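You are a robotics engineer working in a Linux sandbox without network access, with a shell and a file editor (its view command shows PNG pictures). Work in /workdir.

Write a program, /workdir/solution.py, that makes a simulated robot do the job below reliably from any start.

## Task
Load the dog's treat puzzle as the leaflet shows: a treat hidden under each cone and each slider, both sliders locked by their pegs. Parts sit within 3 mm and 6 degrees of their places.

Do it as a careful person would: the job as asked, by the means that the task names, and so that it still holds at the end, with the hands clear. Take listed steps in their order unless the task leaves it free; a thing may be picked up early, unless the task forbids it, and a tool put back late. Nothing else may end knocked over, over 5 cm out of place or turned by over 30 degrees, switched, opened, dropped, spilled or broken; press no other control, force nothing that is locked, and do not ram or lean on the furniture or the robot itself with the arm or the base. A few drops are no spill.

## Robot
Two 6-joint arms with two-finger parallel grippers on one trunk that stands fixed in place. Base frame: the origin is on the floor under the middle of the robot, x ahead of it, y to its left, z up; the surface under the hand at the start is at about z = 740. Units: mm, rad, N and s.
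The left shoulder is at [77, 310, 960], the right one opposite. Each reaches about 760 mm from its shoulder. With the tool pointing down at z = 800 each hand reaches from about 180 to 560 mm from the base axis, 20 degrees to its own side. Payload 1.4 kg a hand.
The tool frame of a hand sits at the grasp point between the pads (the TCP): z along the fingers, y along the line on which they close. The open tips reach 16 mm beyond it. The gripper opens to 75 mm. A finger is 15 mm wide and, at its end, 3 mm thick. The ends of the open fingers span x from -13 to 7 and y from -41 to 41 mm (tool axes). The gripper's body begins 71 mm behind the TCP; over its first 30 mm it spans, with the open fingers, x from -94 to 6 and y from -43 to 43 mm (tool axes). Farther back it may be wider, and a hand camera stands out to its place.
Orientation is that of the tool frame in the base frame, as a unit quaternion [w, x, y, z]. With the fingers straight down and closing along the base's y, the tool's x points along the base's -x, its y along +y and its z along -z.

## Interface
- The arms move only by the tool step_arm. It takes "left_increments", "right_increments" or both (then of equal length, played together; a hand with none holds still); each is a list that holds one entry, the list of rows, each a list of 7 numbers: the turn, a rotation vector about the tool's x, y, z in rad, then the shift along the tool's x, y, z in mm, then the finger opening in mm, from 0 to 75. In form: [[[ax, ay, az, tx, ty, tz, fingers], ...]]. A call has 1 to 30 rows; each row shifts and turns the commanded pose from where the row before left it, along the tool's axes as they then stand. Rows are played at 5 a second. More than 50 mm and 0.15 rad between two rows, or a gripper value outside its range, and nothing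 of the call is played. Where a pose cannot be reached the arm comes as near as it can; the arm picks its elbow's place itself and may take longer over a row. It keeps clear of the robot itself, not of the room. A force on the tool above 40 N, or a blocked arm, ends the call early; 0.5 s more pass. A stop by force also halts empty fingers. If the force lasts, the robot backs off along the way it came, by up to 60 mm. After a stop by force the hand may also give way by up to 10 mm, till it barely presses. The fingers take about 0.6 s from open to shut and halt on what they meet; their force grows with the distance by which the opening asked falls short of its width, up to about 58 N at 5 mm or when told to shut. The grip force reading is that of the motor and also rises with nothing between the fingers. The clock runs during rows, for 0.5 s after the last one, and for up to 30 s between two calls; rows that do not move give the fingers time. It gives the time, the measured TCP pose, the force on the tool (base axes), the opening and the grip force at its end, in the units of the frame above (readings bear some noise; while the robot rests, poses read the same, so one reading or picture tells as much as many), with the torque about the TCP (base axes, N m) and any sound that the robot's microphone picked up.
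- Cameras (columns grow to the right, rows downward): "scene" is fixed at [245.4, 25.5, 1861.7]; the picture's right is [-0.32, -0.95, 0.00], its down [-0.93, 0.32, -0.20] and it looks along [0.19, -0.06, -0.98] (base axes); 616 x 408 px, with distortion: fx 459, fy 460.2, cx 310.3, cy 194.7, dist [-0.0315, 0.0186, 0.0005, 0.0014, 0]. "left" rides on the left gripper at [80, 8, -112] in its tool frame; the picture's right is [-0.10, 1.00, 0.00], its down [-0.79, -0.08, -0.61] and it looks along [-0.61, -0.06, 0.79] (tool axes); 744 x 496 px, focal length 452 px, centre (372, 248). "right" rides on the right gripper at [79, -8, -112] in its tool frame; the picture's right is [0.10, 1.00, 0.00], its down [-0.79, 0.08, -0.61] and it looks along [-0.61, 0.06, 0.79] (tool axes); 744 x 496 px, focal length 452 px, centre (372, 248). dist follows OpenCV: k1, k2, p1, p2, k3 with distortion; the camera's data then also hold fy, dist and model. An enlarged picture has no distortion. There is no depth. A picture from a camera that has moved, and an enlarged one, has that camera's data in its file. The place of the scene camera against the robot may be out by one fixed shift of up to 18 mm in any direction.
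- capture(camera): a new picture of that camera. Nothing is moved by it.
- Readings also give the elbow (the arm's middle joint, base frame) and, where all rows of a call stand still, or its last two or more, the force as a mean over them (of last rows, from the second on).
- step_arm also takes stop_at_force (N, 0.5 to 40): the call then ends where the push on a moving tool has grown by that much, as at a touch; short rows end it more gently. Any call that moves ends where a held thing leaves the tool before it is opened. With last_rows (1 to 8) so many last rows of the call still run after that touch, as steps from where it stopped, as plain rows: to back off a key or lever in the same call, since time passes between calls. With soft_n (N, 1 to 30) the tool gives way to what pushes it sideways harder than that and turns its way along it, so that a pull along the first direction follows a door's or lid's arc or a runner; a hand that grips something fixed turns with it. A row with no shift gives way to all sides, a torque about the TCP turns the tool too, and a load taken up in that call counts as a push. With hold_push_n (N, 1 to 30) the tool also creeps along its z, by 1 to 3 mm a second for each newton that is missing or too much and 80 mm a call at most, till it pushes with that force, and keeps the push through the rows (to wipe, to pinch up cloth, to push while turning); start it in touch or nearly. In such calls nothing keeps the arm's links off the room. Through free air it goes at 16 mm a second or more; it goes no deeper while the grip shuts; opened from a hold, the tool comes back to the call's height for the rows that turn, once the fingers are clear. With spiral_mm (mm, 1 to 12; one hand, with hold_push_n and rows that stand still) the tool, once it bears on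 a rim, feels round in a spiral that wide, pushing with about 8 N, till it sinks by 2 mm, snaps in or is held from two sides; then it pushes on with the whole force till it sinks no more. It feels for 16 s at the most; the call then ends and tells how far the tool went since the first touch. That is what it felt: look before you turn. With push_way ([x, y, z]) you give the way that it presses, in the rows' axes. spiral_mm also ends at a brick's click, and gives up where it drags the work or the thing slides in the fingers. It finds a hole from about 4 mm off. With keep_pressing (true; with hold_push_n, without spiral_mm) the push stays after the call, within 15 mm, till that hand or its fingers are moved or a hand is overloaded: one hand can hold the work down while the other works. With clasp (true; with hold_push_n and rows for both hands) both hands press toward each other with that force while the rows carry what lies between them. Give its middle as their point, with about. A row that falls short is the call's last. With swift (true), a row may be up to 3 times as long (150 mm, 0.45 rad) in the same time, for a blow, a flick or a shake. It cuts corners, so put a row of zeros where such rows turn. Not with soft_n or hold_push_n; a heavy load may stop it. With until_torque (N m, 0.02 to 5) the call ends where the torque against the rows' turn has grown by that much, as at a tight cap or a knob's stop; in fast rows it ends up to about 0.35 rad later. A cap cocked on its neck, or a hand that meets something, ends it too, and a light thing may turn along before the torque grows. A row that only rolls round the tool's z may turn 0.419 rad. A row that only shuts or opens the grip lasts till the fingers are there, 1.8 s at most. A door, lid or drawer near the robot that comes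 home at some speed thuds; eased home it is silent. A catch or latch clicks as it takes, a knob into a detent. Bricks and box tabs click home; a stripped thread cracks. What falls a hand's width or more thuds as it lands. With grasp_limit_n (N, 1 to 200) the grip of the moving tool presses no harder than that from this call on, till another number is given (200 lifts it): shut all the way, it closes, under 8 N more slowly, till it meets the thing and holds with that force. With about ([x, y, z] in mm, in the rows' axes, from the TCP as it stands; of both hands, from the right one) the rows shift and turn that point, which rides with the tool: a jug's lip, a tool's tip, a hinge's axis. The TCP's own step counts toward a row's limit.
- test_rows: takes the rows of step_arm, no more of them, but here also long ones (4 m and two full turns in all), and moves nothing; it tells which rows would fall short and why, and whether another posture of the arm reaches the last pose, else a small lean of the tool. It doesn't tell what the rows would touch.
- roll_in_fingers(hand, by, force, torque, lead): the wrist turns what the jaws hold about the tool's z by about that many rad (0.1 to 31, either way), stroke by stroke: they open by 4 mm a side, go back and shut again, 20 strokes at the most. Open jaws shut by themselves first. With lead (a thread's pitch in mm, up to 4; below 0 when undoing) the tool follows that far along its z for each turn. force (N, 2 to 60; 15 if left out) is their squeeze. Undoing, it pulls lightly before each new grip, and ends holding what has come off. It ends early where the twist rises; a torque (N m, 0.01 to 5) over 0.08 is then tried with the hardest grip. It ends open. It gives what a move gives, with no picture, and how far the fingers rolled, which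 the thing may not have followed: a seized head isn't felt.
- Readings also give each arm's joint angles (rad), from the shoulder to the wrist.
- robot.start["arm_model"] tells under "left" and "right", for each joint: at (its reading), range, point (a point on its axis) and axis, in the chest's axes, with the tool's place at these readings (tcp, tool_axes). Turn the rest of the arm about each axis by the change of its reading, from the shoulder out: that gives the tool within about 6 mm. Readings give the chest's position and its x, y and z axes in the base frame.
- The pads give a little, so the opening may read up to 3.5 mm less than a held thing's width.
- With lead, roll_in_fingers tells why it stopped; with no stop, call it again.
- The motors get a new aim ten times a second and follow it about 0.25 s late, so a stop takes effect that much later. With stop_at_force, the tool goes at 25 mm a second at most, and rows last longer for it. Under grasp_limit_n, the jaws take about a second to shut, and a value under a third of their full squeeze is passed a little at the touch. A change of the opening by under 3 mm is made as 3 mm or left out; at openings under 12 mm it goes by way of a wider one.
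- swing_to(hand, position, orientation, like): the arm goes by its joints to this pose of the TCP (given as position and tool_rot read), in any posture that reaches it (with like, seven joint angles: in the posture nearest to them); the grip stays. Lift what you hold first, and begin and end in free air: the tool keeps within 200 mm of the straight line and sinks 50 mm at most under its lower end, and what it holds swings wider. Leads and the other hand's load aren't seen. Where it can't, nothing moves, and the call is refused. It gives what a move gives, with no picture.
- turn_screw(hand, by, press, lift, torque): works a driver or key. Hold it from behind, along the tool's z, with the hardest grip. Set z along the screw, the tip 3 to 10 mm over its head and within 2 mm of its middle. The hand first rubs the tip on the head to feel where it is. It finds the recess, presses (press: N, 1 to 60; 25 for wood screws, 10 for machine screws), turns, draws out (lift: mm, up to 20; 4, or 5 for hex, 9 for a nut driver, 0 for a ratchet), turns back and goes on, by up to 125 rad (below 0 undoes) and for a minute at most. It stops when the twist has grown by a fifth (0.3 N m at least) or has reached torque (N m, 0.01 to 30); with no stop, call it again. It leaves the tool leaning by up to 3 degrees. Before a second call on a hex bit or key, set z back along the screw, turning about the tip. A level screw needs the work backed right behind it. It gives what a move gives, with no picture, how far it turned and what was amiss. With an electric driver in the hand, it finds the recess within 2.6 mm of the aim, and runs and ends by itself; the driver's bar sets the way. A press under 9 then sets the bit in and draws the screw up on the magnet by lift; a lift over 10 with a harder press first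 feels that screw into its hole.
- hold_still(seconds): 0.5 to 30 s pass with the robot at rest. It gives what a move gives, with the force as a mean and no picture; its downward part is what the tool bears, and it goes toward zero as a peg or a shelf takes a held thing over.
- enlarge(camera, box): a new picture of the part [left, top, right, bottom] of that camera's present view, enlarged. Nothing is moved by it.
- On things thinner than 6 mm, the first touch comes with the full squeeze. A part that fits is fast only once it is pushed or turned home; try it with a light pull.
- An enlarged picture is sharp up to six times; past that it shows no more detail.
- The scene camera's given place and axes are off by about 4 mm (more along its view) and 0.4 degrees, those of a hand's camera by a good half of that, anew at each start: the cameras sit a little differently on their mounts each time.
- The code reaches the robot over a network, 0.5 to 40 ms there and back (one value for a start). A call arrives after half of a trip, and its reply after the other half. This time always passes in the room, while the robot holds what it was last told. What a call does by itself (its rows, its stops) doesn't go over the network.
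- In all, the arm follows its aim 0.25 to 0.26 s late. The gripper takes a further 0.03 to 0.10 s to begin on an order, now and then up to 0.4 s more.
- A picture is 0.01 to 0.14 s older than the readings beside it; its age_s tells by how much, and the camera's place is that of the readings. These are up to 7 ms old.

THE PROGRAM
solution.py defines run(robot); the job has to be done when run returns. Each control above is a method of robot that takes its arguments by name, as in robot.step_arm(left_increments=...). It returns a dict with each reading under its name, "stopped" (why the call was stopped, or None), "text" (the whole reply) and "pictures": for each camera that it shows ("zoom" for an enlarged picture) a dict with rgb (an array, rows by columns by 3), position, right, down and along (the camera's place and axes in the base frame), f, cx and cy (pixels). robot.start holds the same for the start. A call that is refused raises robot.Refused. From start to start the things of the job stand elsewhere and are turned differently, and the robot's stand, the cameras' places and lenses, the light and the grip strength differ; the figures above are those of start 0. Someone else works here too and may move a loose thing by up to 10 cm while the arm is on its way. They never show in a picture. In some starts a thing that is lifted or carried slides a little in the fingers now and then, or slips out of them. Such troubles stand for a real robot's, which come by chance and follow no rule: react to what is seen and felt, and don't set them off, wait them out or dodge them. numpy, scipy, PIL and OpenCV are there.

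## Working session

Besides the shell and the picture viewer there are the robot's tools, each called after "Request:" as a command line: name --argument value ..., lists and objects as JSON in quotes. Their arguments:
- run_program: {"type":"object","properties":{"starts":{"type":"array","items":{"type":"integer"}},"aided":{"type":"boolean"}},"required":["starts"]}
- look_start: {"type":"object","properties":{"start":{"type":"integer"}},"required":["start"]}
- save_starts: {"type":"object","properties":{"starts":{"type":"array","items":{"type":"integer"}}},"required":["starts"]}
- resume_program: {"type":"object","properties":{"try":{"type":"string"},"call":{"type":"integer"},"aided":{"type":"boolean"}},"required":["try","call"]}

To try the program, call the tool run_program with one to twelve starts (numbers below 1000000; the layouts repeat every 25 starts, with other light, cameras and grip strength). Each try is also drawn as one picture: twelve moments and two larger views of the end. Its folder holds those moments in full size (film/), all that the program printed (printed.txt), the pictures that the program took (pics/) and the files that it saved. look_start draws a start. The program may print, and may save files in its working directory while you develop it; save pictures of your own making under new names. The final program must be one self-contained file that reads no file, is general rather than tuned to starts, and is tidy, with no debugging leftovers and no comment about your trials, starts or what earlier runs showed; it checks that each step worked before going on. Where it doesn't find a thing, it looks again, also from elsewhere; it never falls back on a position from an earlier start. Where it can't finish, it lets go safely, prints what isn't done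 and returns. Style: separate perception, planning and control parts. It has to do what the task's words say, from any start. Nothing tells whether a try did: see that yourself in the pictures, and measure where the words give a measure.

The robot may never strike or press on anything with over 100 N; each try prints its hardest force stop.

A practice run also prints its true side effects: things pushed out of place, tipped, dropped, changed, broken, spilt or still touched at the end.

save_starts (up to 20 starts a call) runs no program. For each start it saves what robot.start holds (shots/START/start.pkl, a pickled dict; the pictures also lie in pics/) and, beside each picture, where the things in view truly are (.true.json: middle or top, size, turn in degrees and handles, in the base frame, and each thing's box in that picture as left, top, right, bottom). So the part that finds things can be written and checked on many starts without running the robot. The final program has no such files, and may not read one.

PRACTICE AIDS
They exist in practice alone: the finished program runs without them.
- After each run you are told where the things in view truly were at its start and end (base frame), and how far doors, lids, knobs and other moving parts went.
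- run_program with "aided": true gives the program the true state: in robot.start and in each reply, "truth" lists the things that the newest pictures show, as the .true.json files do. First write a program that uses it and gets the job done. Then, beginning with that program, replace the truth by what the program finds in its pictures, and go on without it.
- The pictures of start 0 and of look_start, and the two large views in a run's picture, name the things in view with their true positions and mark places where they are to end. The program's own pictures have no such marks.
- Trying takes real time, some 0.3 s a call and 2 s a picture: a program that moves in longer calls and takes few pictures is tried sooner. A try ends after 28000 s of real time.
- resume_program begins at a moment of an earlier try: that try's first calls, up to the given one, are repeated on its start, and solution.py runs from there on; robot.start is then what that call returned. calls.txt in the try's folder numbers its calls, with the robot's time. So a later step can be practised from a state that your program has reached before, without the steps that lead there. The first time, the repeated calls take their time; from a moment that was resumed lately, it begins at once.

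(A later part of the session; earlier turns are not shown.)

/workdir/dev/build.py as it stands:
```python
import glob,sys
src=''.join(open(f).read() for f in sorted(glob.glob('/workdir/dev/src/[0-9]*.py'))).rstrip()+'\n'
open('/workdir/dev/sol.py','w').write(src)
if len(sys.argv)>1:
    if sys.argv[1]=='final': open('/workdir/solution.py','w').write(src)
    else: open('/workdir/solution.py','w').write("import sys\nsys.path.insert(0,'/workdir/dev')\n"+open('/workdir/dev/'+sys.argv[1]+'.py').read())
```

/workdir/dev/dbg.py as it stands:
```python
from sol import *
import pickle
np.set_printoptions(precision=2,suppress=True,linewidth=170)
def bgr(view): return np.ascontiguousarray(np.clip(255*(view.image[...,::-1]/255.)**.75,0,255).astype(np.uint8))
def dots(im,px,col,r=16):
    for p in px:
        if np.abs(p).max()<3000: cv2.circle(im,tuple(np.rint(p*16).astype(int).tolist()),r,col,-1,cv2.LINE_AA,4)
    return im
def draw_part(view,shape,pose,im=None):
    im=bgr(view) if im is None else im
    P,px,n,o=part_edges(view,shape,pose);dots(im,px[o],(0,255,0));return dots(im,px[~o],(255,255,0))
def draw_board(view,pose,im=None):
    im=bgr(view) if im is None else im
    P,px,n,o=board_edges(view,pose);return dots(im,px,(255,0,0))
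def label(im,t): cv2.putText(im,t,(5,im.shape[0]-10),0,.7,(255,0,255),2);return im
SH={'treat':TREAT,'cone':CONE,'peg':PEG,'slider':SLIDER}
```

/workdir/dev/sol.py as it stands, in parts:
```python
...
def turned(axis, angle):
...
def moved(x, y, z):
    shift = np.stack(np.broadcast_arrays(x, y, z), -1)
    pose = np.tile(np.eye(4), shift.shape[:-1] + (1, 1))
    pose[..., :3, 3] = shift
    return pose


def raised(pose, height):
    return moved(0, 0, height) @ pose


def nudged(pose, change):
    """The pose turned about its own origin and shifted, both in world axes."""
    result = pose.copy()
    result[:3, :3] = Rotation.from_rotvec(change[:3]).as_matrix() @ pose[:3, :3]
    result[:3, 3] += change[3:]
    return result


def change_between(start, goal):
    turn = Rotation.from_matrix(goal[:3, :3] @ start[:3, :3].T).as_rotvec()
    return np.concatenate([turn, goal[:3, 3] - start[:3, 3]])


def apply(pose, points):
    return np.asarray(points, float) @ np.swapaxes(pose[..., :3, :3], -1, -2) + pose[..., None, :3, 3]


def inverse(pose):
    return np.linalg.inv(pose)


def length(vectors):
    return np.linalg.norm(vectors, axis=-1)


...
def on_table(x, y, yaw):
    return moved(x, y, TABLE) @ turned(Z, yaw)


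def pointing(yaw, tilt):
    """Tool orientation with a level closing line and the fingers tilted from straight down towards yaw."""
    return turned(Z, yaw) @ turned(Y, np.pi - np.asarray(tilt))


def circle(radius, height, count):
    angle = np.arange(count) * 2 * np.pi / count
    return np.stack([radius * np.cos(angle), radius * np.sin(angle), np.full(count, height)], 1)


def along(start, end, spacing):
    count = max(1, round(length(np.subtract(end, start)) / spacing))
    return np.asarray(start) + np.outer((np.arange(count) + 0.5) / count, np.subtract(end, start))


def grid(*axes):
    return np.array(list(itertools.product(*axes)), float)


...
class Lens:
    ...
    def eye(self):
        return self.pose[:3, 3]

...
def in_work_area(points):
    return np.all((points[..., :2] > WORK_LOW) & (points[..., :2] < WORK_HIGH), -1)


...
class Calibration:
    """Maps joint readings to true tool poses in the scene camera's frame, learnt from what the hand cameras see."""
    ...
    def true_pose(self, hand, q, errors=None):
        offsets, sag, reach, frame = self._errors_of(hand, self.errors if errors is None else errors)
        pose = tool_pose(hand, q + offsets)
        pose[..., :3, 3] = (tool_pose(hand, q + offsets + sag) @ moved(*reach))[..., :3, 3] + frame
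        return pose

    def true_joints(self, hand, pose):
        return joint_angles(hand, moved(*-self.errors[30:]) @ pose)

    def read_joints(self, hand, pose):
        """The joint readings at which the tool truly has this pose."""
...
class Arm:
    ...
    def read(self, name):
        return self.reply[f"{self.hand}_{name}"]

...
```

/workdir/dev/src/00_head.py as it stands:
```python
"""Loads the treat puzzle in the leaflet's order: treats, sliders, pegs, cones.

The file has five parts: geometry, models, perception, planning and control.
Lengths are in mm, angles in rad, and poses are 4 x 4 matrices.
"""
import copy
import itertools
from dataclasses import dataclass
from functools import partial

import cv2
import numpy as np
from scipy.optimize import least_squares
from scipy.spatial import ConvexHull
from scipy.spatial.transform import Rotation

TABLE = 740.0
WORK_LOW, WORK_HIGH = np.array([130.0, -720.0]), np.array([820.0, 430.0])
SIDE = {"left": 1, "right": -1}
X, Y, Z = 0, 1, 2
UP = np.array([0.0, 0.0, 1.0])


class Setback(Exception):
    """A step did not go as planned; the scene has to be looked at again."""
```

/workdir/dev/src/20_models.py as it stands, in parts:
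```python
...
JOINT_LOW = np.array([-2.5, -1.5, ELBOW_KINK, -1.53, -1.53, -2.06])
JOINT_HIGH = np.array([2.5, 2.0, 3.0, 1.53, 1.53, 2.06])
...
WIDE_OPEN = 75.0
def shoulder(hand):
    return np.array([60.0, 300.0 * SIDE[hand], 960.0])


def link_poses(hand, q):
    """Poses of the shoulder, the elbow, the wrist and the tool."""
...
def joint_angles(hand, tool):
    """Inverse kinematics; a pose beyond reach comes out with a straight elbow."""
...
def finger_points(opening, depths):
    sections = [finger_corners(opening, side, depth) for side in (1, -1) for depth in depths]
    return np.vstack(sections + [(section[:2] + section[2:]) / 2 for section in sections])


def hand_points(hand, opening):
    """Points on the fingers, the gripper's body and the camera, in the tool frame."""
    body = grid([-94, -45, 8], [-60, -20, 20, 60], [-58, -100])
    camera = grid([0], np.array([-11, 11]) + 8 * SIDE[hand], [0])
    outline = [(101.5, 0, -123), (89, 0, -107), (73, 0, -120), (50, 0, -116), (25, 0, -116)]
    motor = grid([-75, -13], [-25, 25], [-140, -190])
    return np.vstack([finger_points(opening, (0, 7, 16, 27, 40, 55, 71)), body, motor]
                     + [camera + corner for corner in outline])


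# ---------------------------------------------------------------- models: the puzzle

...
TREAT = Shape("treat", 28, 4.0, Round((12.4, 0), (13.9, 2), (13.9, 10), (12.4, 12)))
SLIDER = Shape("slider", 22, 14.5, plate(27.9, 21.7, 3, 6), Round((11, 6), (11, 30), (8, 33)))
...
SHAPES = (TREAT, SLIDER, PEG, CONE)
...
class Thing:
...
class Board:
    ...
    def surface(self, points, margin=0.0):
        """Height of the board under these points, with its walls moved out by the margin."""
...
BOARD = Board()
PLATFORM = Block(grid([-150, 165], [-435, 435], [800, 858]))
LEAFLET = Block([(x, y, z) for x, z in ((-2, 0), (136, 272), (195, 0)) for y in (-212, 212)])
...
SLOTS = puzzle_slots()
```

```bash
cd /workdir/dev/src
python3 - <<'E'
s=open('20_models.py').read()
a=s.index('def hand_points');b=s.index('# ---------------------------------------------------------------- models: the puzzle')
s=s[:a]+'''def body_points(hand, opening):
    """Points on the fingers' roots, the gripper's body and the camera, in the tool frame."""
    body = grid([-94, -45, 8], [-45, -15, 15, 45], [-58, -100])
    camera = grid([0], np.array([-11, 11]) + 8 * SIDE[hand], [0])
    outline = [(101.5, 0, -123), (89, 0, -107), (73, 0, -120), (50, 0, -116), (25, 0, -116)]
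    motor = grid([-75, -13], [-25, 25], [-140, -190])
    return np.vstack([finger_points(opening, (27, 40, 55, 71)), body, motor] + [camera + spot for spot in outline])


def tip_points(opening):
    return finger_points(opening, (0, 4, 8, 12, 17))


'''+s[b:]
open('20_models.py','w').write(s)
E
cat > 40_planning.py <<'E'
# ---------------------------------------------------------------- planning

TILTS, AZIMUTHS = np.radians(np.arange(-35, 61, 5)), np.radians(np.arange(0, 360, 10))
GRIP_POINT = np.array([-1.5, 0.0, 7.0])
EASY_ROOM = np.array([0.5, 0.5, 0.85, 0.6, 0.7, 0.6])
LEAST_ROOM = np.array([0.1, 0.1, 0.24, 0.14, 0.12, 0.06])
PICK_SLACK, RELEASE_SLACK = 20.0, 5.0
LOOK_BACK = 40.0
DETOUR_COST = 1.2


class World:
    """What stands where."""

    def __init__(self):
        self.board = self.leaflet = None
        self.loose, self.filled = [], set()

    def parts(self):
        return self.loose + [Thing(slot.shape, self.board @ slot.home) for slot in self.filled]

    def clearance(self, points, without=None, board=True):
        """For each set of points, the least distance from the things on the table and from the robot's platform."""
        solids = [(PLATFORM, np.eye(4))] + [(thing.shape, thing.pose) for thing in self.parts() if thing is not without]
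        solids += [(BOARD.block, self.board)] * board + [(LEAFLET, self.leaflet)] * (self.leaflet is not None)
        distance = np.full(points.shape[:-1], 60.0)
        for solid, pose in solids:
            corners = apply(pose, np.vstack(solid.pieces))
            near = np.all((points > corners.min(0) - 60) & (points < corners.max(0) + 60), -1)
            distance[near] = np.minimum(distance[near], solid.distance(apply(inverse(pose), points[near])))
        return distance.min(-1)


@dataclass
class Transfer:
    """One pick and place; the part goes into the slot, or with no slot onto the table at the spot."""
    cost: float
    hand: str
    thing: Thing
    grip: np.ndarray
    slot: Slot = None
    spot: np.ndarray = None


def straight(start, goal, count=12):
    change = change_between(start, goal)
    return np.array([nudged(start, change * share) for share in np.linspace(0, 1, count)])


def upright_grips(shape):
    """Tool poses in the part's frame, by tilt and azimuth."""
    tilt = TILTS[:, None]
    height = shape.tip_height + 9 * np.cos(tilt) + np.where(tilt > 0, 7, -5) * np.sin(tilt)
    return moved(0, 0, height) @ pointing(AZIMUTHS, tilt) @ moved(*-GRIP_POINT)


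def spins(shape):
    """The turns about its own axis that leave a part looking the same."""
    return np.array([0, np.pi]) if shape is SLIDER else AZIMUTHS


def over_spins(shape, costs):
    """For each grip, the least cost over the turns that leave the part looking the same."""
    steps = np.rint(spins(shape) / AZIMUTHS[1]).astype(int)
    return np.min([np.roll(costs, step, -1) for step in steps], 0)


def release_lift(tools):
    """How far above these poses, given in the board's frame, the opened fingers have to stay."""
    opening = TREAT.width + RELEASE_SLACK
    points = apply(tools, finger_points(opening, (0, 2, 4, 6, 8, 10, 12, 15, 19, 25, 35)))
    return np.maximum((BOARD.surface(points, 1.2) + 1.2 - points[..., 2]).max(-1), 0)


class Planner:
    """Chooses parts, hands, grips and paths."""

    def __init__(self, world, calibration):
        self.world, self.calibration = world, calibration

    def strain(self, hand, tools):
        """Grows as the joints near their limits or the elbow straightens; infinite beyond reach."""
        rooms = [np.minimum(q - JOINT_LOW, JOINT_HIGH - q)
                 for q in (self.calibration.read_joints(hand, tools), self.calibration.true_joints(hand, tools))]
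        room = np.minimum(*rooms)
        return np.where(np.all(room > LEAST_ROOM, -1), 4 * np.sum(np.maximum(1 - room / EASY_ROOM, 0) ** 2, -1), np.inf)

    def effort(self, hand, tools, opening, without=None, at_board=False):
        """The cost of working at these tool poses: joint strain, tilt, and nearness to other things."""
        cost = self.strain(hand, tools) + 0.3 * self.strain(hand, raised(tools, 35))
        usable = np.isfinite(cost)
        tools = tools[usable]
        body, tips = apply(tools, body_points(hand, opening)), apply(tools, tip_points(opening))
        room = np.min([self.world.clearance(body, without), body[..., 2].min(-1) - TABLE,
                       self.world.clearance(tips, without, board=not at_board)], 0)
        tilt = np.arctan2(-tools[:, 2, 0], -tools[:, 2, 2])
        cost[usable] += np.where(room > 3, 2 * np.maximum(1 - room / 20, 0) ** 2, np.inf) + 0.6 * (tilt - 0.25) ** 2
        return cost

    def pick_costs(self, hand, thing, grips):
        return self.effort(hand, thing.pose @ grips, thing.shape.width + PICK_SLACK, without=thing)

    def slot_costs(self, hand, slot, grips):
        opening = slot.shape.width + 2 * RELEASE_SLACK
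        if slot.shape is TREAT:
            lift = release_lift(slot.home @ grips)
            return 0.06 * lift + self.effort(hand, self.world.board @ raised(slot.home @ grips, lift), opening, None, True)
        places = (slot.entry, slot.home) if slot.shape is SLIDER else (slot.home,)
        return np.max([self.effort(hand, self.world.board @ place @ grips, opening, None, True) for place in places], 0)

    def free_spots(self, count, without=None):
        """Places on the table with room around them, the best first."""
        spots = grid(np.arange(270, 520, 30), np.arange(-330, 200, 30), [TABLE + 5])
        room = np.minimum(self.world.clearance(spots[:, None] + circle(45, 0, 8), without), 45)
        reach = np.max([length(spots[:, :2] - shoulder(hand)[:2]) for hand in SIDE], 0)
        merit, chosen = np.where(room > 8, room - np.maximum(reach - 420, 0) / 4, -np.inf), []
        while len(chosen) < count and np.isfinite(merit.max()):
            chosen.append(spots[merit.argmax()])
            merit[length(spots - chosen[-1]) < 80] = -np.inf
        return [on_table(x, y, 0) for x, y, _ in chosen]

    def next_transfer(self, shape):
        """The first move of the cheapest way to bring loose parts of this shape into their slots."""
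        things = [thing for thing in self.world.loose if thing.shape is shape]
        slots = [slot for slot in SLOTS if slot.shape is shape and slot not in self.world.filled]
        grips, spots = upright_grips(shape), self.free_spots(3)
        picks = {(hand, thing): self.pick_costs(hand, thing, grips) for hand in SIDE for thing in things}
        ends = {(hand, slot): over_spins(shape, self.slot_costs(hand, slot, grips)) for hand in SIDE for slot in slots}
        stops = [{hand: self.pick_costs(hand, Thing(shape, spot), grips) for hand in SIDE} for spot in spots]
        options = {}
        for thing, slot in itertools.product(things, slots):
            ways = [self._cheapest(picks[hand, thing] + ends[hand, slot], hand, thing, grips, slot=slot) for hand in SIDE]
            for (spot, stop), step in itertools.product(zip(spots, stops), range(18 if shape is SLIDER else 1)):
                stop = {hand: np.roll(costs, -step, -1) for hand, costs in stop.items()}
                onward = DETOUR_COST + min((stop[hand] + ends[hand, slot]).min() for hand in SIDE)
                ways += [self._cheapest(picks[hand, thing] + over_spins(shape, stop[hand]) + onward, hand, thing, grips,
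                                        spot=spot @ turned(Z, AZIMUTHS[step])) for hand in SIDE]
            options[thing, slot] = min(ways, key=lambda way: way.cost)
        if not options:
            return None
        costs = np.array([[min(options[thing, slot].cost, 100) for slot in slots] for thing in things])
        best = min((options[things[i], slots[j]] for i, j in zip(*linear_sum_assignment(costs))), key=lambda way: way.cost)
        return best if np.isfinite(best.cost) else None

    @staticmethod
    def _cheapest(costs, hand, thing, grips, **target):
        index = np.unravel_index(costs.argmin(), costs.shape)
        return Transfer(costs[index], hand, thing, grips[index], **target)

    def best_spin(self, costs, shape):
        if not np.isfinite(costs.min()):
            raise Setback(f"the {shape.name} cannot be put there as it is held")
        return turned(Z, spins(shape)[costs.argmin()])

    def route(self, hand, start, goal, points):
        """Joint readings from one tool pose up, across and down to another, clear of everything."""
        to_joints = partial(self.calibration.read_joints, hand)
        best = (-np.inf, None)
        for lift, swing in itertools.product((0, 20, 40, 65, 95, 130), (False, True)):
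            height = min(start[2, 3], goal[2, 3]) + lift
            tops = [raised(pose, max(height - pose[2, 3], 0)) for pose in (start, goal)]
            across = np.linspace(*to_joints(np.array(tops)), 30) if swing else to_joints(straight(*tops, 30))
            room = np.minimum(across - JOINT_LOW, JOINT_HIGH - across)
            if np.all(room > 0.9 * np.minimum(EASY_ROOM / 2, np.minimum(room[0], room[-1]))) and np.all(room > LEAST_ROOM / 2):
                gap = self.world.clearance(apply(self.calibration.true_pose(hand, across), points)).min()
                if gap > best[0] + 2:
                    best = gap, np.vstack([to_joints(straight(start, tops[0])), across, to_joints(straight(tops[1], goal))])
                if gap > 18:
                    break
        if best[0] < 4:
            raise Setback("no clear way for the hand")
        return best[1]

    def parking_poses(self, hand, eye):
        """Poses at the robot's side, those first in which the arm hides least of the work area from the eye."""
        def hiding(swing):
            pose = moved(*shoulder(hand)[:2], 1000) @ turned(Z, swing) @ moved(250, 0, 0) @ pointing(0, 0)
            *_, elbow, wrist, tool = link_poses(hand, joint_angles(hand, pose))
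            points = np.vstack([along(elbow[:3, 3], wrist[:3, 3], 30), apply(tool, body_points(hand, WIDE_OPEN))])
            shadow = eye + (points - eye) * ((TABLE - eye[2]) / (points[:, 2:] - eye[2]))
            return in_work_area(shadow - (30, 0, 0)).mean() + 0.02 * abs(swing), pose

        return [pose for _, pose in sorted(map(hiding, SIDE[hand] * np.radians([30, 60, 90])), key=lambda pair: pair[0])]

    def board_views(self, hand):
        """Three differing tool poses from which a hand's camera sees the board."""
        offset = self.world.board[:2, 3] - shoulder(hand)[:2]
        frame = moved(*shoulder(hand)[:2], TABLE) @ turned(Z, np.arctan2(offset[1], offset[0]))
        return [frame @ moved(min(length(offset) - back, 420 + 180 * tilt), side, height) @ pointing(yaw, tilt)
                for back, side, height, yaw, tilt in ((130, 0, 150, 0, 0), (140, 50, 125, -0.3, 0.2), (110, -50, 110, 0.3, 0.4))]


E
sed -i 's/from scipy.optimize import least_squares/from scipy.optimize import least_squares, linear_sum_assignment/' 00_head.py
cd ..; python3 build.py; cat > t4.py <<'E'
from dbg import *
import json,time,sys
def load(st):
    w=World()
    for t in json.load(open(f'../shots/{st}/pics/000_scene.true.json'))['things']:
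        G=on_table(*t['centre'][:2],np.radians(t['yaw']));n=t['name'].split()[-1]
        if n=='board': w.board=G
        elif n in SH: w.loose.append(Thing(SH[n],G))
    lf={0:(730,-35,3),1:(685,0,6),2:(712,-255,3),3:(755,-2,0),4:(730,-95,-3),5:(650,-167,-3),6:(735,-167,2),7:(710,-170,0),8:(680,-95,3),9:(715,5,-3),10:(775,-47,0),11:(725,-140,3)}[st]
    w.leaflet=on_table(lf[0],lf[1],np.radians(lf[2]));return w
def tl(g): return int(round(np.degrees(np.arctan2(-g[2,0],-g[2,2]))))
if __name__=='__main__':
  for st in range(12):
    w=load(st);p=Planner(w,Calibration());o=[];t0=time.time()
    if w.board is None: print(st,'no board');continue
    for sh in SHAPES:
        for k in range(12):
            t=p.next_transfer(sh)
            if t is None: break
            o.append(f"{sh.name[0]}{t.hand[0].upper()}{tl(t.grip)}{'' if t.slot else '*'}:{t.cost:.1f}"+(f"v{release_lift(t.slot.home@turned(Z,spins(sh))@t.grip)[p.slot_costs(t.hand,t.slot,turned(Z,spins(sh))@t.grip).argmin()]:.0f}" if sh is TREAT and t.slot else ''))
            w.loose.remove(t.thing)
            if t.slot: w.filled.add(t.slot)
            else: w.loose.append(Thing(sh,t.spot))
    print(st,len(w.filled),len(w.loose),' '.join(o),round(time.time()-t0))
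E
python3 t4.py
```

```text
0 12 0 tR10:0.7v11 tL15:0.7v11 tR15:0.7v11 tR25:0.9v11 tR35:1.1v11 sR45:0.4 sL45:0.5 pR35:0.4 pL35:0.5 cL15:0.0 cR20:0.0 cR35:0.2 6
1 12 0 tR10:0.7v11 tR10:0.7v11 tR15:0.7v11 tL15:0.8v12 tL20:0.8v11 sL25:0.1 sR50:0.7 pL20:0.2 pR40:0.4 cL20:0.0 cR25:0.1 cR35:0.2 6
2 12 0 tR10:0.7v11 tR10:0.7v11 tR15:0.7v11 tL20:0.8v11 tR-5:1.1v15 sR30:1.4 sL55:2.6 pR15:0.3 pL55:1.0 cR15:0.0 cR20:0.0 cL40:0.2 6
3 11 0 tR10:0.7v11 tR10:0.7v11 tR20:0.8v11 tL20:0.8v11 sR40:0.2 sL40:0.3 pL20:0.2 pR45:0.7 cR15:0.0 cL30:0.1 cR40:0.3 5
4 12 0 tR10:0.7v11 tR10:0.7v11 tR15:0.8v12 tL25:0.9v11 tR25:0.9v11 sR50:0.5 sL55:1.8 pR20:0.2 pR45:0.7 cR20:0.0 cR30:0.1 cL30:0.1 6
5 12 0 tR10:0.7v11 tL10:0.7v11 tL15:0.7v11 tR15:0.7v11 tR5:0.8v11 sR20:0.1 sL30:0.2 pR20:0.3 pL50:0.8 cL15:0.0 cL25:0.0 cR35:0.2 6
6 12 0 tR10:0.7v11 tR10:0.7v11 tR15:0.7v11 tL15:0.7v11 tR-5:1.0v11 sR25:0.4 sR50:0.6 pL30:0.2 pR15:0.3 cL15:0.0 cR25:0.0 cR30:0.1 7
7 12 0 tR10:0.7v11 tR10:0.7v11 tR10:0.7v11 tR20:0.9v11 tL25:0.9v11 sR30:0.2 sR40:0.4 pR15:0.3 pL45:0.6 cR20:0.0 cL25:0.1 cR50:0.5 6
8 12 0 tR10:0.7v11 tL10:0.7v11 tR20:0.8v11 tR30:1.0v11 tL40:1.4v14 sR30:0.2 sL45:0.5 pR30:0.4 pL40:0.5 cL15:0.0 cR15:0.0 cL20:0.0 6
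9 12 0 tR10:0.7v11 tR10:0.7v11 tL20:0.8v11 tR25:0.9v11 tR30:1.0v11 sL35:0.2 sR40:0.3 pL25:0.2 pR35:0.4 cR30:0.1 cL35:0.2 cL45:0.3 6
10 12 0 tR25:0.9v11 tL30:1.0v11 tR20:1.1v11 tR45:1.5v14 tR50:2.7v14 sR50:0.8 sL55:3.5 pR50:0.8 pL60:1.2 cR25:0.0 cR30:0.1 cL35:0.2 6
11 12 0 tR10:0.7v11 tR10:0.7v11 tR15:0.7v11 tL20:0.8v11 tR25:0.9v11 sR30:0.2 sL45:0.4 pR15:0.3 pL40:0.6 cR15:0.0 cL20:0.0 cR25:0.0 7
```

```bash
cd /workdir/dev && ls -la . src && wc -l src/* && cat build.py && cat src/00_head.py src/10_geometry.py src/20_models.py
```

```text
.:
total 305856
drwxr-xr-x 4 agent agent      4096 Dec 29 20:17 .
drwxr-xr-x 7 agent agent      4096 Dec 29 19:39 ..
drwxr-xr-x 2 agent agent      4096 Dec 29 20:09 __pycache__
-rw-r--r-- 1 agent agent      1181 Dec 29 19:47 a1.py
-rw-r--r-- 1 agent agent      1249 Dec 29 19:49 a2.py
-rw-r--r-- 1 agent agent      2463 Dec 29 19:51 a3.py
-rw-r--r-- 1 agent agent       769 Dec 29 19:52 a4.py
-rw-r--r-- 1 agent agent      1550 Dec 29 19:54 a5.py
-rw-r--r-- 1 agent agent      3399 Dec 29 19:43 base.py
-rw-r--r-- 1 agent agent       398 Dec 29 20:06 build.py
-rw-r--r-- 1 agent agent       835 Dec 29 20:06 dbg.py
-rw-r--r-- 1 agent agent 159852737 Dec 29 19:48 ds1.pkl
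-rw-r--r-- 1 agent agent 153195117 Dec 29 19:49 ds1b.pkl
-rw-r--r-- 1 agent agent      3571 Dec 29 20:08 e1.py
-rw-r--r-- 1 agent agent       701 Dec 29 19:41 mont.py
-rw-r--r-- 1 agent agent     56195 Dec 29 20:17 sol.py
drwxr-xr-x 2 agent agent      4096 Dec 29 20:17 src
-rw-r--r-- 1 agent agent       654 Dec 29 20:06 t1.py
-rw-r--r-- 1 agent agent      3247 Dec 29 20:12 t2.py
-rw-r--r-- 1 agent agent      1736 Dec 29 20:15 t3.py
-rw-r--r-- 1 agent agent      1392 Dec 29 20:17 t4.py
-rw-r--r-- 1 agent agent      7564 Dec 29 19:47 v0.py

src:
total 80
drwxr-xr-x 2 agent agent  4096 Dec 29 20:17 .
drwxr-xr-x 4 agent agent  4096 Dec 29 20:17 ..
-rw-r--r-- 1 agent agent   773 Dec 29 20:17 00_head.py
-rw-r--r-- 1 agent agent  2437 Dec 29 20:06 10_geometry.py
-rw-r--r-- 1 agent agent 12720 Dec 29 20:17 20_models.py
-rw-r--r-- 1 agent agent 16514 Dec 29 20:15 30_perception.py
-rw-r--r-- 1 agent agent  6830 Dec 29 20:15 32_scene.py
-rw-r--r-- 1 agent agent  2368 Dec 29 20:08 35_calibration.py
-rw-r--r-- 1 agent agent 10511 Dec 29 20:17 40_planning.py
-rw-r--r-- 1 agent agent  4044 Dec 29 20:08 50_arm.py
   27 src/00_head.py
   87 src/10_geometry.py
  256 src/20_models.py
  322 src/30_perception.py
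  127 src/32_scene.py
   48 src/35_calibration.py
  192 src/40_planning.py
   90 src/50_arm.py
 1149 total
import glob,sys
src=''.join(open(f).read() for f in sorted(glob.glob('/workdir/dev/src/[0-9]*.py'))).rstrip()+'\n'
open('/workdir/dev/sol.py','w').write(src)
if len(sys.argv)>1:
    if sys.argv[1]=='final': open('/workdir/solution.py','w').write(src)
    else: open('/workdir/solution.py','w').write("import sys\nsys.path.insert(0,'/workdir/dev')\n"+open('/workdir/dev/'+sys.argv[1]+'.py').read())
"""Loads the treat puzzle in the leaflet's order: treats, sliders, pegs, cones.

The file has five parts: geometry, models, perception, planning and control.
Lengths are in mm, angles in rad, and poses are 4 x 4 matrices.
"""
import copy
import itertools
from dataclasses import dataclass
from functools import partial

import cv2
import numpy as np
from scipy.optimize import least_squares, linear_sum_assignment
from scipy.spatial import ConvexHull
from scipy.spatial.transform import Rotation

TABLE = 740.0
WORK_LOW, WORK_HIGH = np.array([130.0, -720.0]), np.array([820.0, 430.0])
SIDE = {"left": 1, "right": -1}
X, Y, Z = 0, 1, 2
UP = np.array([0.0, 0.0, 1.0])


class Setback(Exception):
    """A step did not go as planned; the scene has to be looked at again."""


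# ---------------------------------------------------------------- geometry

def turned(axis, angle):
    angle = np.asarray(angle, float)
    i, j = (axis + 1) % 3, (axis + 2) % 3
    pose = np.zeros(angle.shape + (4, 4))
    pose[..., axis, axis] = pose[..., 3, 3] = 1
    pose[..., i, i] = pose[..., j, j] = np.cos(angle)
    pose[..., j, i], pose[..., i, j] = np.sin(angle), -np.sin(angle)
    return pose


def moved(x, y, z):
    shift = np.stack(np.broadcast_arrays(x, y, z), -1)
    pose = np.tile(np.eye(4), shift.shape[:-1] + (1, 1))
    pose[..., :3, 3] = shift
    return pose


def raised(pose, height):
    return moved(0, 0, height) @ pose


def nudged(pose, change):
    """The pose turned about its own origin and shifted, both in world axes."""
    result = pose.copy()
    result[:3, :3] = Rotation.from_rotvec(change[:3]).as_matrix() @ pose[:3, :3]
    result[:3, 3] += change[3:]
    return result


def change_between(start, goal):
    turn = Rotation.from_matrix(goal[:3, :3] @ start[:3, :3].T).as_rotvec()
    return np.concatenate([turn, goal[:3, 3] - start[:3, 3]])


def apply(pose, points):
    return np.asarray(points, float) @ np.swapaxes(pose[..., :3, :3], -1, -2) + pose[..., None, :3, 3]


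def inverse(pose):
    return np.linalg.inv(pose)


def length(vectors):
    return np.linalg.norm(vectors, axis=-1)


def unit(vectors):
    return vectors / (length(vectors)[..., None] + 1e-12)


def wrapped(angle, period=2 * np.pi):
    return (angle + period / 2) % period - period / 2


def heading(pose):
    return np.arctan2(pose[..., 1, 0] - pose[..., 0, 1], pose[..., 0, 0] + pose[..., 1, 1])


def lean(pose):
    return np.arccos(np.clip(pose[..., 2, 2], -1, 1))


def on_table(x, y, yaw):
    return moved(x, y, TABLE) @ turned(Z, yaw)


def pointing(yaw, tilt):
    """Tool orientation with a level closing line and the fingers tilted from straight down towards yaw."""
    return turned(Z, yaw) @ turned(Y, np.pi - np.asarray(tilt))


def circle(radius, height, count):
    angle = np.arange(count) * 2 * np.pi / count
    return np.stack([radius * np.cos(angle), radius * np.sin(angle), np.full(count, height)], 1)


def along(start, end, spacing):
    count = max(1, round(length(np.subtract(end, start)) / spacing))
    return np.asarray(start) + np.outer((np.arange(count) + 0.5) / count, np.subtract(end, start))


def grid(*axes):
    return np.array(list(itertools.product(*axes)), float)


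# ---------------------------------------------------------------- models: the robot

UPPER_ARM, FOREARM, ELBOW_KINK = 264.0, np.hypot(60, 245), np.arctan2(60, 245)
JOINT_LOW = np.array([-2.5, -1.5, ELBOW_KINK, -1.53, -1.53, -2.06])
JOINT_HIGH = np.array([2.5, 2.0, 3.0, 1.53, 1.53, 2.06])
TIP = 16.0
WIDE_OPEN = 75.0


def shoulder(hand):
    return np.array([60.0, 300.0 * SIDE[hand], 960.0])


def link_poses(hand, q):
    """Poses of the shoulder, the elbow, the wrist and the tool."""
    q = np.moveaxis(q, -1, 0)
    upper = moved(*shoulder(hand)) @ turned(Z, q[0]) @ moved(20, 0, 0) @ turned(Y, q[1])
    elbow = upper @ moved(0, 0, UPPER_ARM) @ turned(Y, q[2])
    wrist = elbow @ moved(-60, 0, 245) @ turned(Y, q[3])
    tool = wrist @ moved(0, 0, 74) @ turned(X, q[4]) @ turned(Z, q[5]) @ moved(44, 0, 166.3)
    return upper, elbow, wrist, tool


def tool_pose(hand, q):
    return link_poses(hand, q)[-1]


def joint_angles(hand, tool):
    """Inverse kinematics; a pose beyond reach comes out with a straight elbow."""
    wrist = (tool @ moved(-44, 0, -166.3))[..., :3, 3] - shoulder(hand)
    swing = np.arctan2(wrist[..., 1], wrist[..., 0])
    rest = turned(Z, -swing) @ tool
    pitch = np.arctan2(rest[..., 0, 2], rest[..., 2, 2]) % (2 * np.pi)
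    out = length(wrist[..., :2]) - 20 - 74 * np.sin(pitch)
    up = wrist[..., 2] - 74 * np.cos(pitch)
    bend = np.arccos(np.clip((out ** 2 + up ** 2 - UPPER_ARM ** 2 - FOREARM ** 2) / (2 * UPPER_ARM * FOREARM), -1, 1))
    lift = np.arctan2(out, up) - np.arctan2(FOREARM * np.sin(bend), UPPER_ARM + FOREARM * np.cos(bend))
    elbow = bend + ELBOW_KINK
    return np.stack([swing, lift, elbow, pitch - lift - elbow, -np.arcsin(np.clip(rest[..., 1, 2], -1, 1)),
                     np.arctan2(rest[..., 1, 0], rest[..., 1, 1])], -1)


def finger_corners(opening, side, depth):
    """Corners of one finger's cross-section at this depth behind its tip, in the tool frame."""
    thickness = np.interp(depth, (0, 16, 71), (3, 5, 22))
    return grid([-6.5 - 0.9 * depth, 5.5 + 0.03 * depth], side * (opening / 2 + np.array([0, thickness])), [TIP - depth])


def finger_points(opening, depths):
    sections = [finger_corners(opening, side, depth) for side in (1, -1) for depth in depths]
    return np.vstack(sections + [(section[:2] + section[2:]) / 2 for section in sections])


def body_points(hand, opening):
    """Points on the fingers' roots, the gripper's body and the camera, in the tool frame."""
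    body = grid([-94, -45, 8], [-45, -15, 15, 45], [-58, -100])
    camera = grid([0], np.array([-11, 11]) + 8 * SIDE[hand], [0])
    outline = [(101.5, 0, -123), (89, 0, -107), (73, 0, -120), (50, 0, -116), (25, 0, -116)]
    motor = grid([-75, -13], [-25, 25], [-140, -190])
    return np.vstack([finger_points(opening, (27, 40, 55, 71)), body, motor] + [camera + spot for spot in outline])


def tip_points(opening):
    return finger_points(opening, (0, 4, 8, 12, 17))


# ---------------------------------------------------------------- models: the puzzle

class Round:
    """A solid of revolution, given by its (radius, height) profile from the bottom up."""

    def __init__(self, *profile):
        self.radius, self.height = np.array(profile, float).T
        self.steps = [(a, b) for a, b in zip(profile, profile[1:]) if b[1] > a[1]]
        self.pieces = [np.vstack([circle(*a, 24), circle(*b, 24)]) for a, b in self.steps]

    def distance(self, points):
        """Roughly how far the points lie outside; below zero inside."""
        out, up = length(points[..., :2]), points[..., 2]
        return np.min([np.maximum(out - np.interp(up, (z0, z1), (r0, r1)), np.maximum(z0 - up, up - z1))
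                       for (r0, z0), (r1, z1) in self.steps], 0)

    def edges(self, eye):
        rings = [circle(r, z, 48) for r, z in zip(self.radius, self.height)]
        points, ways = rings, [np.cross(UP, ring) for ring in rings]
        for (r0, z0), (r1, z1) in self.steps:
            cosine = (r0 + (r1 - r0) / (z1 - z0) * (eye[2] - z0)) / (length(eye[:2]) + 1e-9)
            if abs(cosine) < 1 and z1 - z0 > 3:
                for angle in np.arctan2(eye[1], eye[0]) + np.array([-1, 1]) * np.arccos(cosine):
                    start, end = apply(turned(Z, angle), [(r0, 0, z0), (r1, 0, z1)])
                    points.append(along(start, end, 2))
                    ways.append(np.tile(end - start, (len(points[-1]), 1)))
        return np.vstack(points), unit(np.vstack(ways))


class Block:
    """A convex solid, given by its corners and by the pairs of points between which its edges run."""

    def __init__(self, corners, lines=(), spacing=2.0):
        self.pieces = [np.asarray(corners, float)]
        self.faces = np.unique(ConvexHull(corners).equations.round(5), axis=0)
        samples = [(point, end - start) for start, end in lines for point in along(start, end, spacing)]
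        self.points, self.ways = np.reshape(samples, (-1, 2, 3)).swapaxes(0, 1)

    def distance(self, points):
        return np.max(points @ self.faces[:, :3].T + self.faces[:, 3], -1)

    def edges(self, eye):
        return self.points, unit(self.ways)


def plate(half_length, half_width, clip, thickness):
    outline = [(half_length, half_width - clip), (half_length - clip, half_width)]
    outline += [(-x, y) for x, y in outline[::-1]]
    outline += [(x, -y) for x, y in outline[::-1]]
    layers = [np.array([(x, y, z) for x, y in outline]) for z in (0, thickness)]
    return Block(np.vstack(layers), [line for layer in layers for line in zip(layer, np.roll(layer, 1, 0))])


class Shape:
    """A part made of solids, with its origin in the middle of its foot.

    It is gripped where it is `width` wide, with the fingertips no lower than `tip_height` above its foot.
    """

    def __init__(self, name, width, tip_height, *solids):
        self.name, self.width, self.tip_height, self.solids = name, width, tip_height, solids
        self.pieces = [piece for solid in solids for piece in solid.pieces]
        self.corners = np.vstack(self.pieces)
        self.height = self.corners[:, 2].max()
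        self.radius = length(self.corners[:, :2]).max()

    def distance(self, points):
        return np.min([solid.distance(points) for solid in self.solids], 0)

    def edges(self, eye):
        """Points and directions of the edges that show from the eye."""
        points, ways = (np.vstack(column) for column in zip(*(solid.edges(eye) for solid in self.solids)))
        rays = points[:, None] + unit(eye - points)[:, None] * np.geomspace(0.5, 60, 16)[:, None]
        shown = self.distance(rays).min(1) > -0.02
        return points[shown], ways[shown]


TREAT = Shape("treat", 28, 4.0, Round((12.4, 0), (13.9, 2), (13.9, 10), (12.4, 12)))
SLIDER = Shape("slider", 22, 14.5, plate(27.9, 21.7, 3, 6), Round((11, 6), (11, 30), (8, 33)))
PEG = Shape("peg", 28, 32.0, Round((9, 0), (11, 2), (11, 30), (13.95, 33), (13.95, 47), (10, 51)))
CONE = Shape("cone", 26, 29.5, Round((22, 0), (23.9, 2), (23.9, 16), (13, 28), (13, 44), (9, 48)))
SHAPES = (TREAT, SLIDER, PEG, CONE)


@dataclass(eq=False)
class Thing:
    shape: Shape
    pose: np.ndarray


class Board:
    """The puzzle board: x runs along its channels, and z = 0 is its underside."""
    HALF_LENGTH, HALF_WIDTH, TOP, LIP, SEAT, FLOOR = 160.0, 100.0, 33.0, 29.0, 22.0, 8.3
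    CHANNEL_Y, CHANNEL_END, LIP_END, ENTRY_HALF, LIP_HALF = 50.0, 19.8, 100.1, 22.68, 17.62
    WELL_X, WELL_RADIUS, PEG_X, PEG_RADIUS = 48.0, 17.25, 90.0, 11.34
    POCKET_X, POCKET_Y, POCKET_RADIUS = 95.0, -50.0, 24.25

    def __init__(self):
        self.outline = np.array([(x * self.HALF_LENGTH, y * self.HALF_WIDTH, self.TOP)
                                 for x, y in ((1, 1), (-1, 1), (-1, -1), (1, -1))])
        self.block = Block(np.vstack([self.outline, self.outline * (1, 1, 0)]))
        groups = list(self._lines()) + list(self._rims())
        self.points, self.outward = (np.vstack([group[i] for group in groups]) for i in (0, 1))
        self.outer = np.concatenate([np.full(len(group[0]), group[2]) for group in groups])

    def _lines(self):
        top, middle, end = self.TOP, self.CHANNEL_Y, self.HALF_LENGTH
        entry, lip = self.ENTRY_HALF, self.LIP_HALF
        lines = [((end, -99, top), (end, middle - entry - 1, top), (1, 0), True),
                 ((end, middle + entry + 1, top), (end, 99, top), (1, 0), True),
                 ((end, middle - entry + 2, self.SEAT), (end, middle + entry - 2, self.SEAT), (1, 0), True),
                 ((self.CHANNEL_END, middle - lip + 1, top), (self.CHANNEL_END, middle + lip - 1, top), (1, 0), False)]
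        for s in (1, -1):
            lines += [((0, s * self.HALF_WIDTH, top), (end - 1, s * self.HALF_WIDTH, top), (0, s), True),
                      ((self.LIP_END + 1, middle + s * entry, top), (end - 1, middle + s * entry, top), (0, -s), False),
                      ((self.CHANNEL_END + 1, middle + s * lip, top), (self.LIP_END - 1, middle + s * lip, top),
                       (0, -s), False),
                      ((self.LIP_END, middle + s * (lip + 1), top), (self.LIP_END, middle + s * (entry - 1), top),
                       (1, 0), False)]
        for (start, stop, outward, outer), mirror in itertools.product(lines, ([1, 1, 1], [-1, 1, 1])):
            points = along(start, stop, 5 if outer else 3.5)
            yield points * mirror, np.tile((*outward, 0.0), (len(points), 1)) * mirror, outer

    def _rims(self):
        rims = [(s * self.POCKET_X, self.POCKET_Y, z, r) for s in (-1, 0, 1)
                for z, r in ((self.TOP, self.POCKET_RADIUS), (self.SEAT, self.WELL_RADIUS))]
        rims += [(s * x, self.CHANNEL_Y, self.SEAT, r) for s in (-1, 1)
                 for x, r in ((self.WELL_X, self.WELL_RADIUS), (self.PEG_X, self.PEG_RADIUS))]
        for x, y, z, radius in rims:
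            rim = circle(radius, 0, round(1.8 * radius))
            yield rim + (x, y, z), -unit(rim), False

    def surface(self, points, margin=0.0):
        """Height of the board under these points, with its walls moved out by the margin."""
        x, y = np.abs(points[..., 0]), points[..., 1]
        across = np.abs(y - self.CHANNEL_Y)
        pocket = np.hypot(np.minimum(x, np.abs(x - self.POCKET_X)), y - self.POCKET_Y) + margin
        channel = (x > self.CHANNEL_END + margin) & (
            across + margin < np.where(x > self.LIP_END + margin, self.ENTRY_HALF, self.LIP_HALF))
        hole = ((pocket < self.WELL_RADIUS) | (np.hypot(x - self.WELL_X, across) + margin < self.WELL_RADIUS)
                | (np.hypot(x - self.PEG_X, across) + margin < self.PEG_RADIUS))
        beside = (x > self.HALF_LENGTH + margin) | (np.abs(y) > self.HALF_WIDTH + margin)
        return np.select([beside, hole, channel | (pocket < self.POCKET_RADIUS)], [0, self.FLOOR, self.SEAT], self.TOP)

    def shown(self, points, eye):
        """Which of these points the board itself does not hide from the eye."""
        points = points + 0.6 * UP
        reach = np.clip((self.TOP - points[:, 2]) / np.maximum(eye[2] - points[:, 2], 1e-3), 0, 1)
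        rays = points[:, None] + (eye - points)[:, None] * np.outer(reach, np.linspace(0, 1, 12))[..., None]
        return np.all(self.surface(rays) < rays[..., 2], 1)


BOARD = Board()
PLATFORM = Block(grid([-150, 165], [-435, 435], [800, 858]))
LEAFLET = Block([(x, y, z) for x, z in ((-2, 0), (136, 272), (195, 0)) for y in (-212, 212)])
LEAFLET_MARKS = {"cone": [(-87, 42), (-127, 42), (-167, 42), (63, 74), (30, 65), (-3, 57), (112, 124)],
                 "slider": [(-107, 85), (-148, 85)], "wood": [(-107, 60), (-147, 60), (-70, 30), (-185, 30)]}
LEAFLET_LEAN = np.radians(26.8)


@dataclass(eq=False)
class Slot:
    """A part's place on the board: where it is lowered past the rim, and where it ends."""
    name: str
    shape: Shape
    entry: np.ndarray
    home: np.ndarray
    rim: float


def puzzle_slots():
    def drop_in(name, shape, x, y, floor, rim):
        return Slot(name, shape, moved(x, y, floor), moved(x, y, floor), rim)

    b, slots = BOARD, []
    for s in (-1, 1):
        name = f"slider {(3 + s) // 2}"
        slots += [drop_in(f"treat under {name}", TREAT, s * b.WELL_X, b.CHANNEL_Y, b.FLOOR, b.TOP),
                  Slot(name, SLIDER, moved(s * 134, b.CHANNEL_Y, b.SEAT), moved(s * 48.2, b.CHANNEL_Y, b.SEAT), b.TOP),
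                  drop_in(f"peg behind {name}", PEG, s * b.PEG_X, b.CHANNEL_Y, b.FLOOR, b.SEAT)]
    for s in (-1, 0, 1):
        name = f"cone {s + 2}"
        slots += [drop_in(f"treat under {name}", TREAT, s * b.POCKET_X, b.POCKET_Y, b.FLOOR, b.TOP),
                  drop_in(name, CONE, s * b.POCKET_X, b.POCKET_Y, b.SEAT, b.TOP)]
    return slots


SLOTS = puzzle_slots()
```

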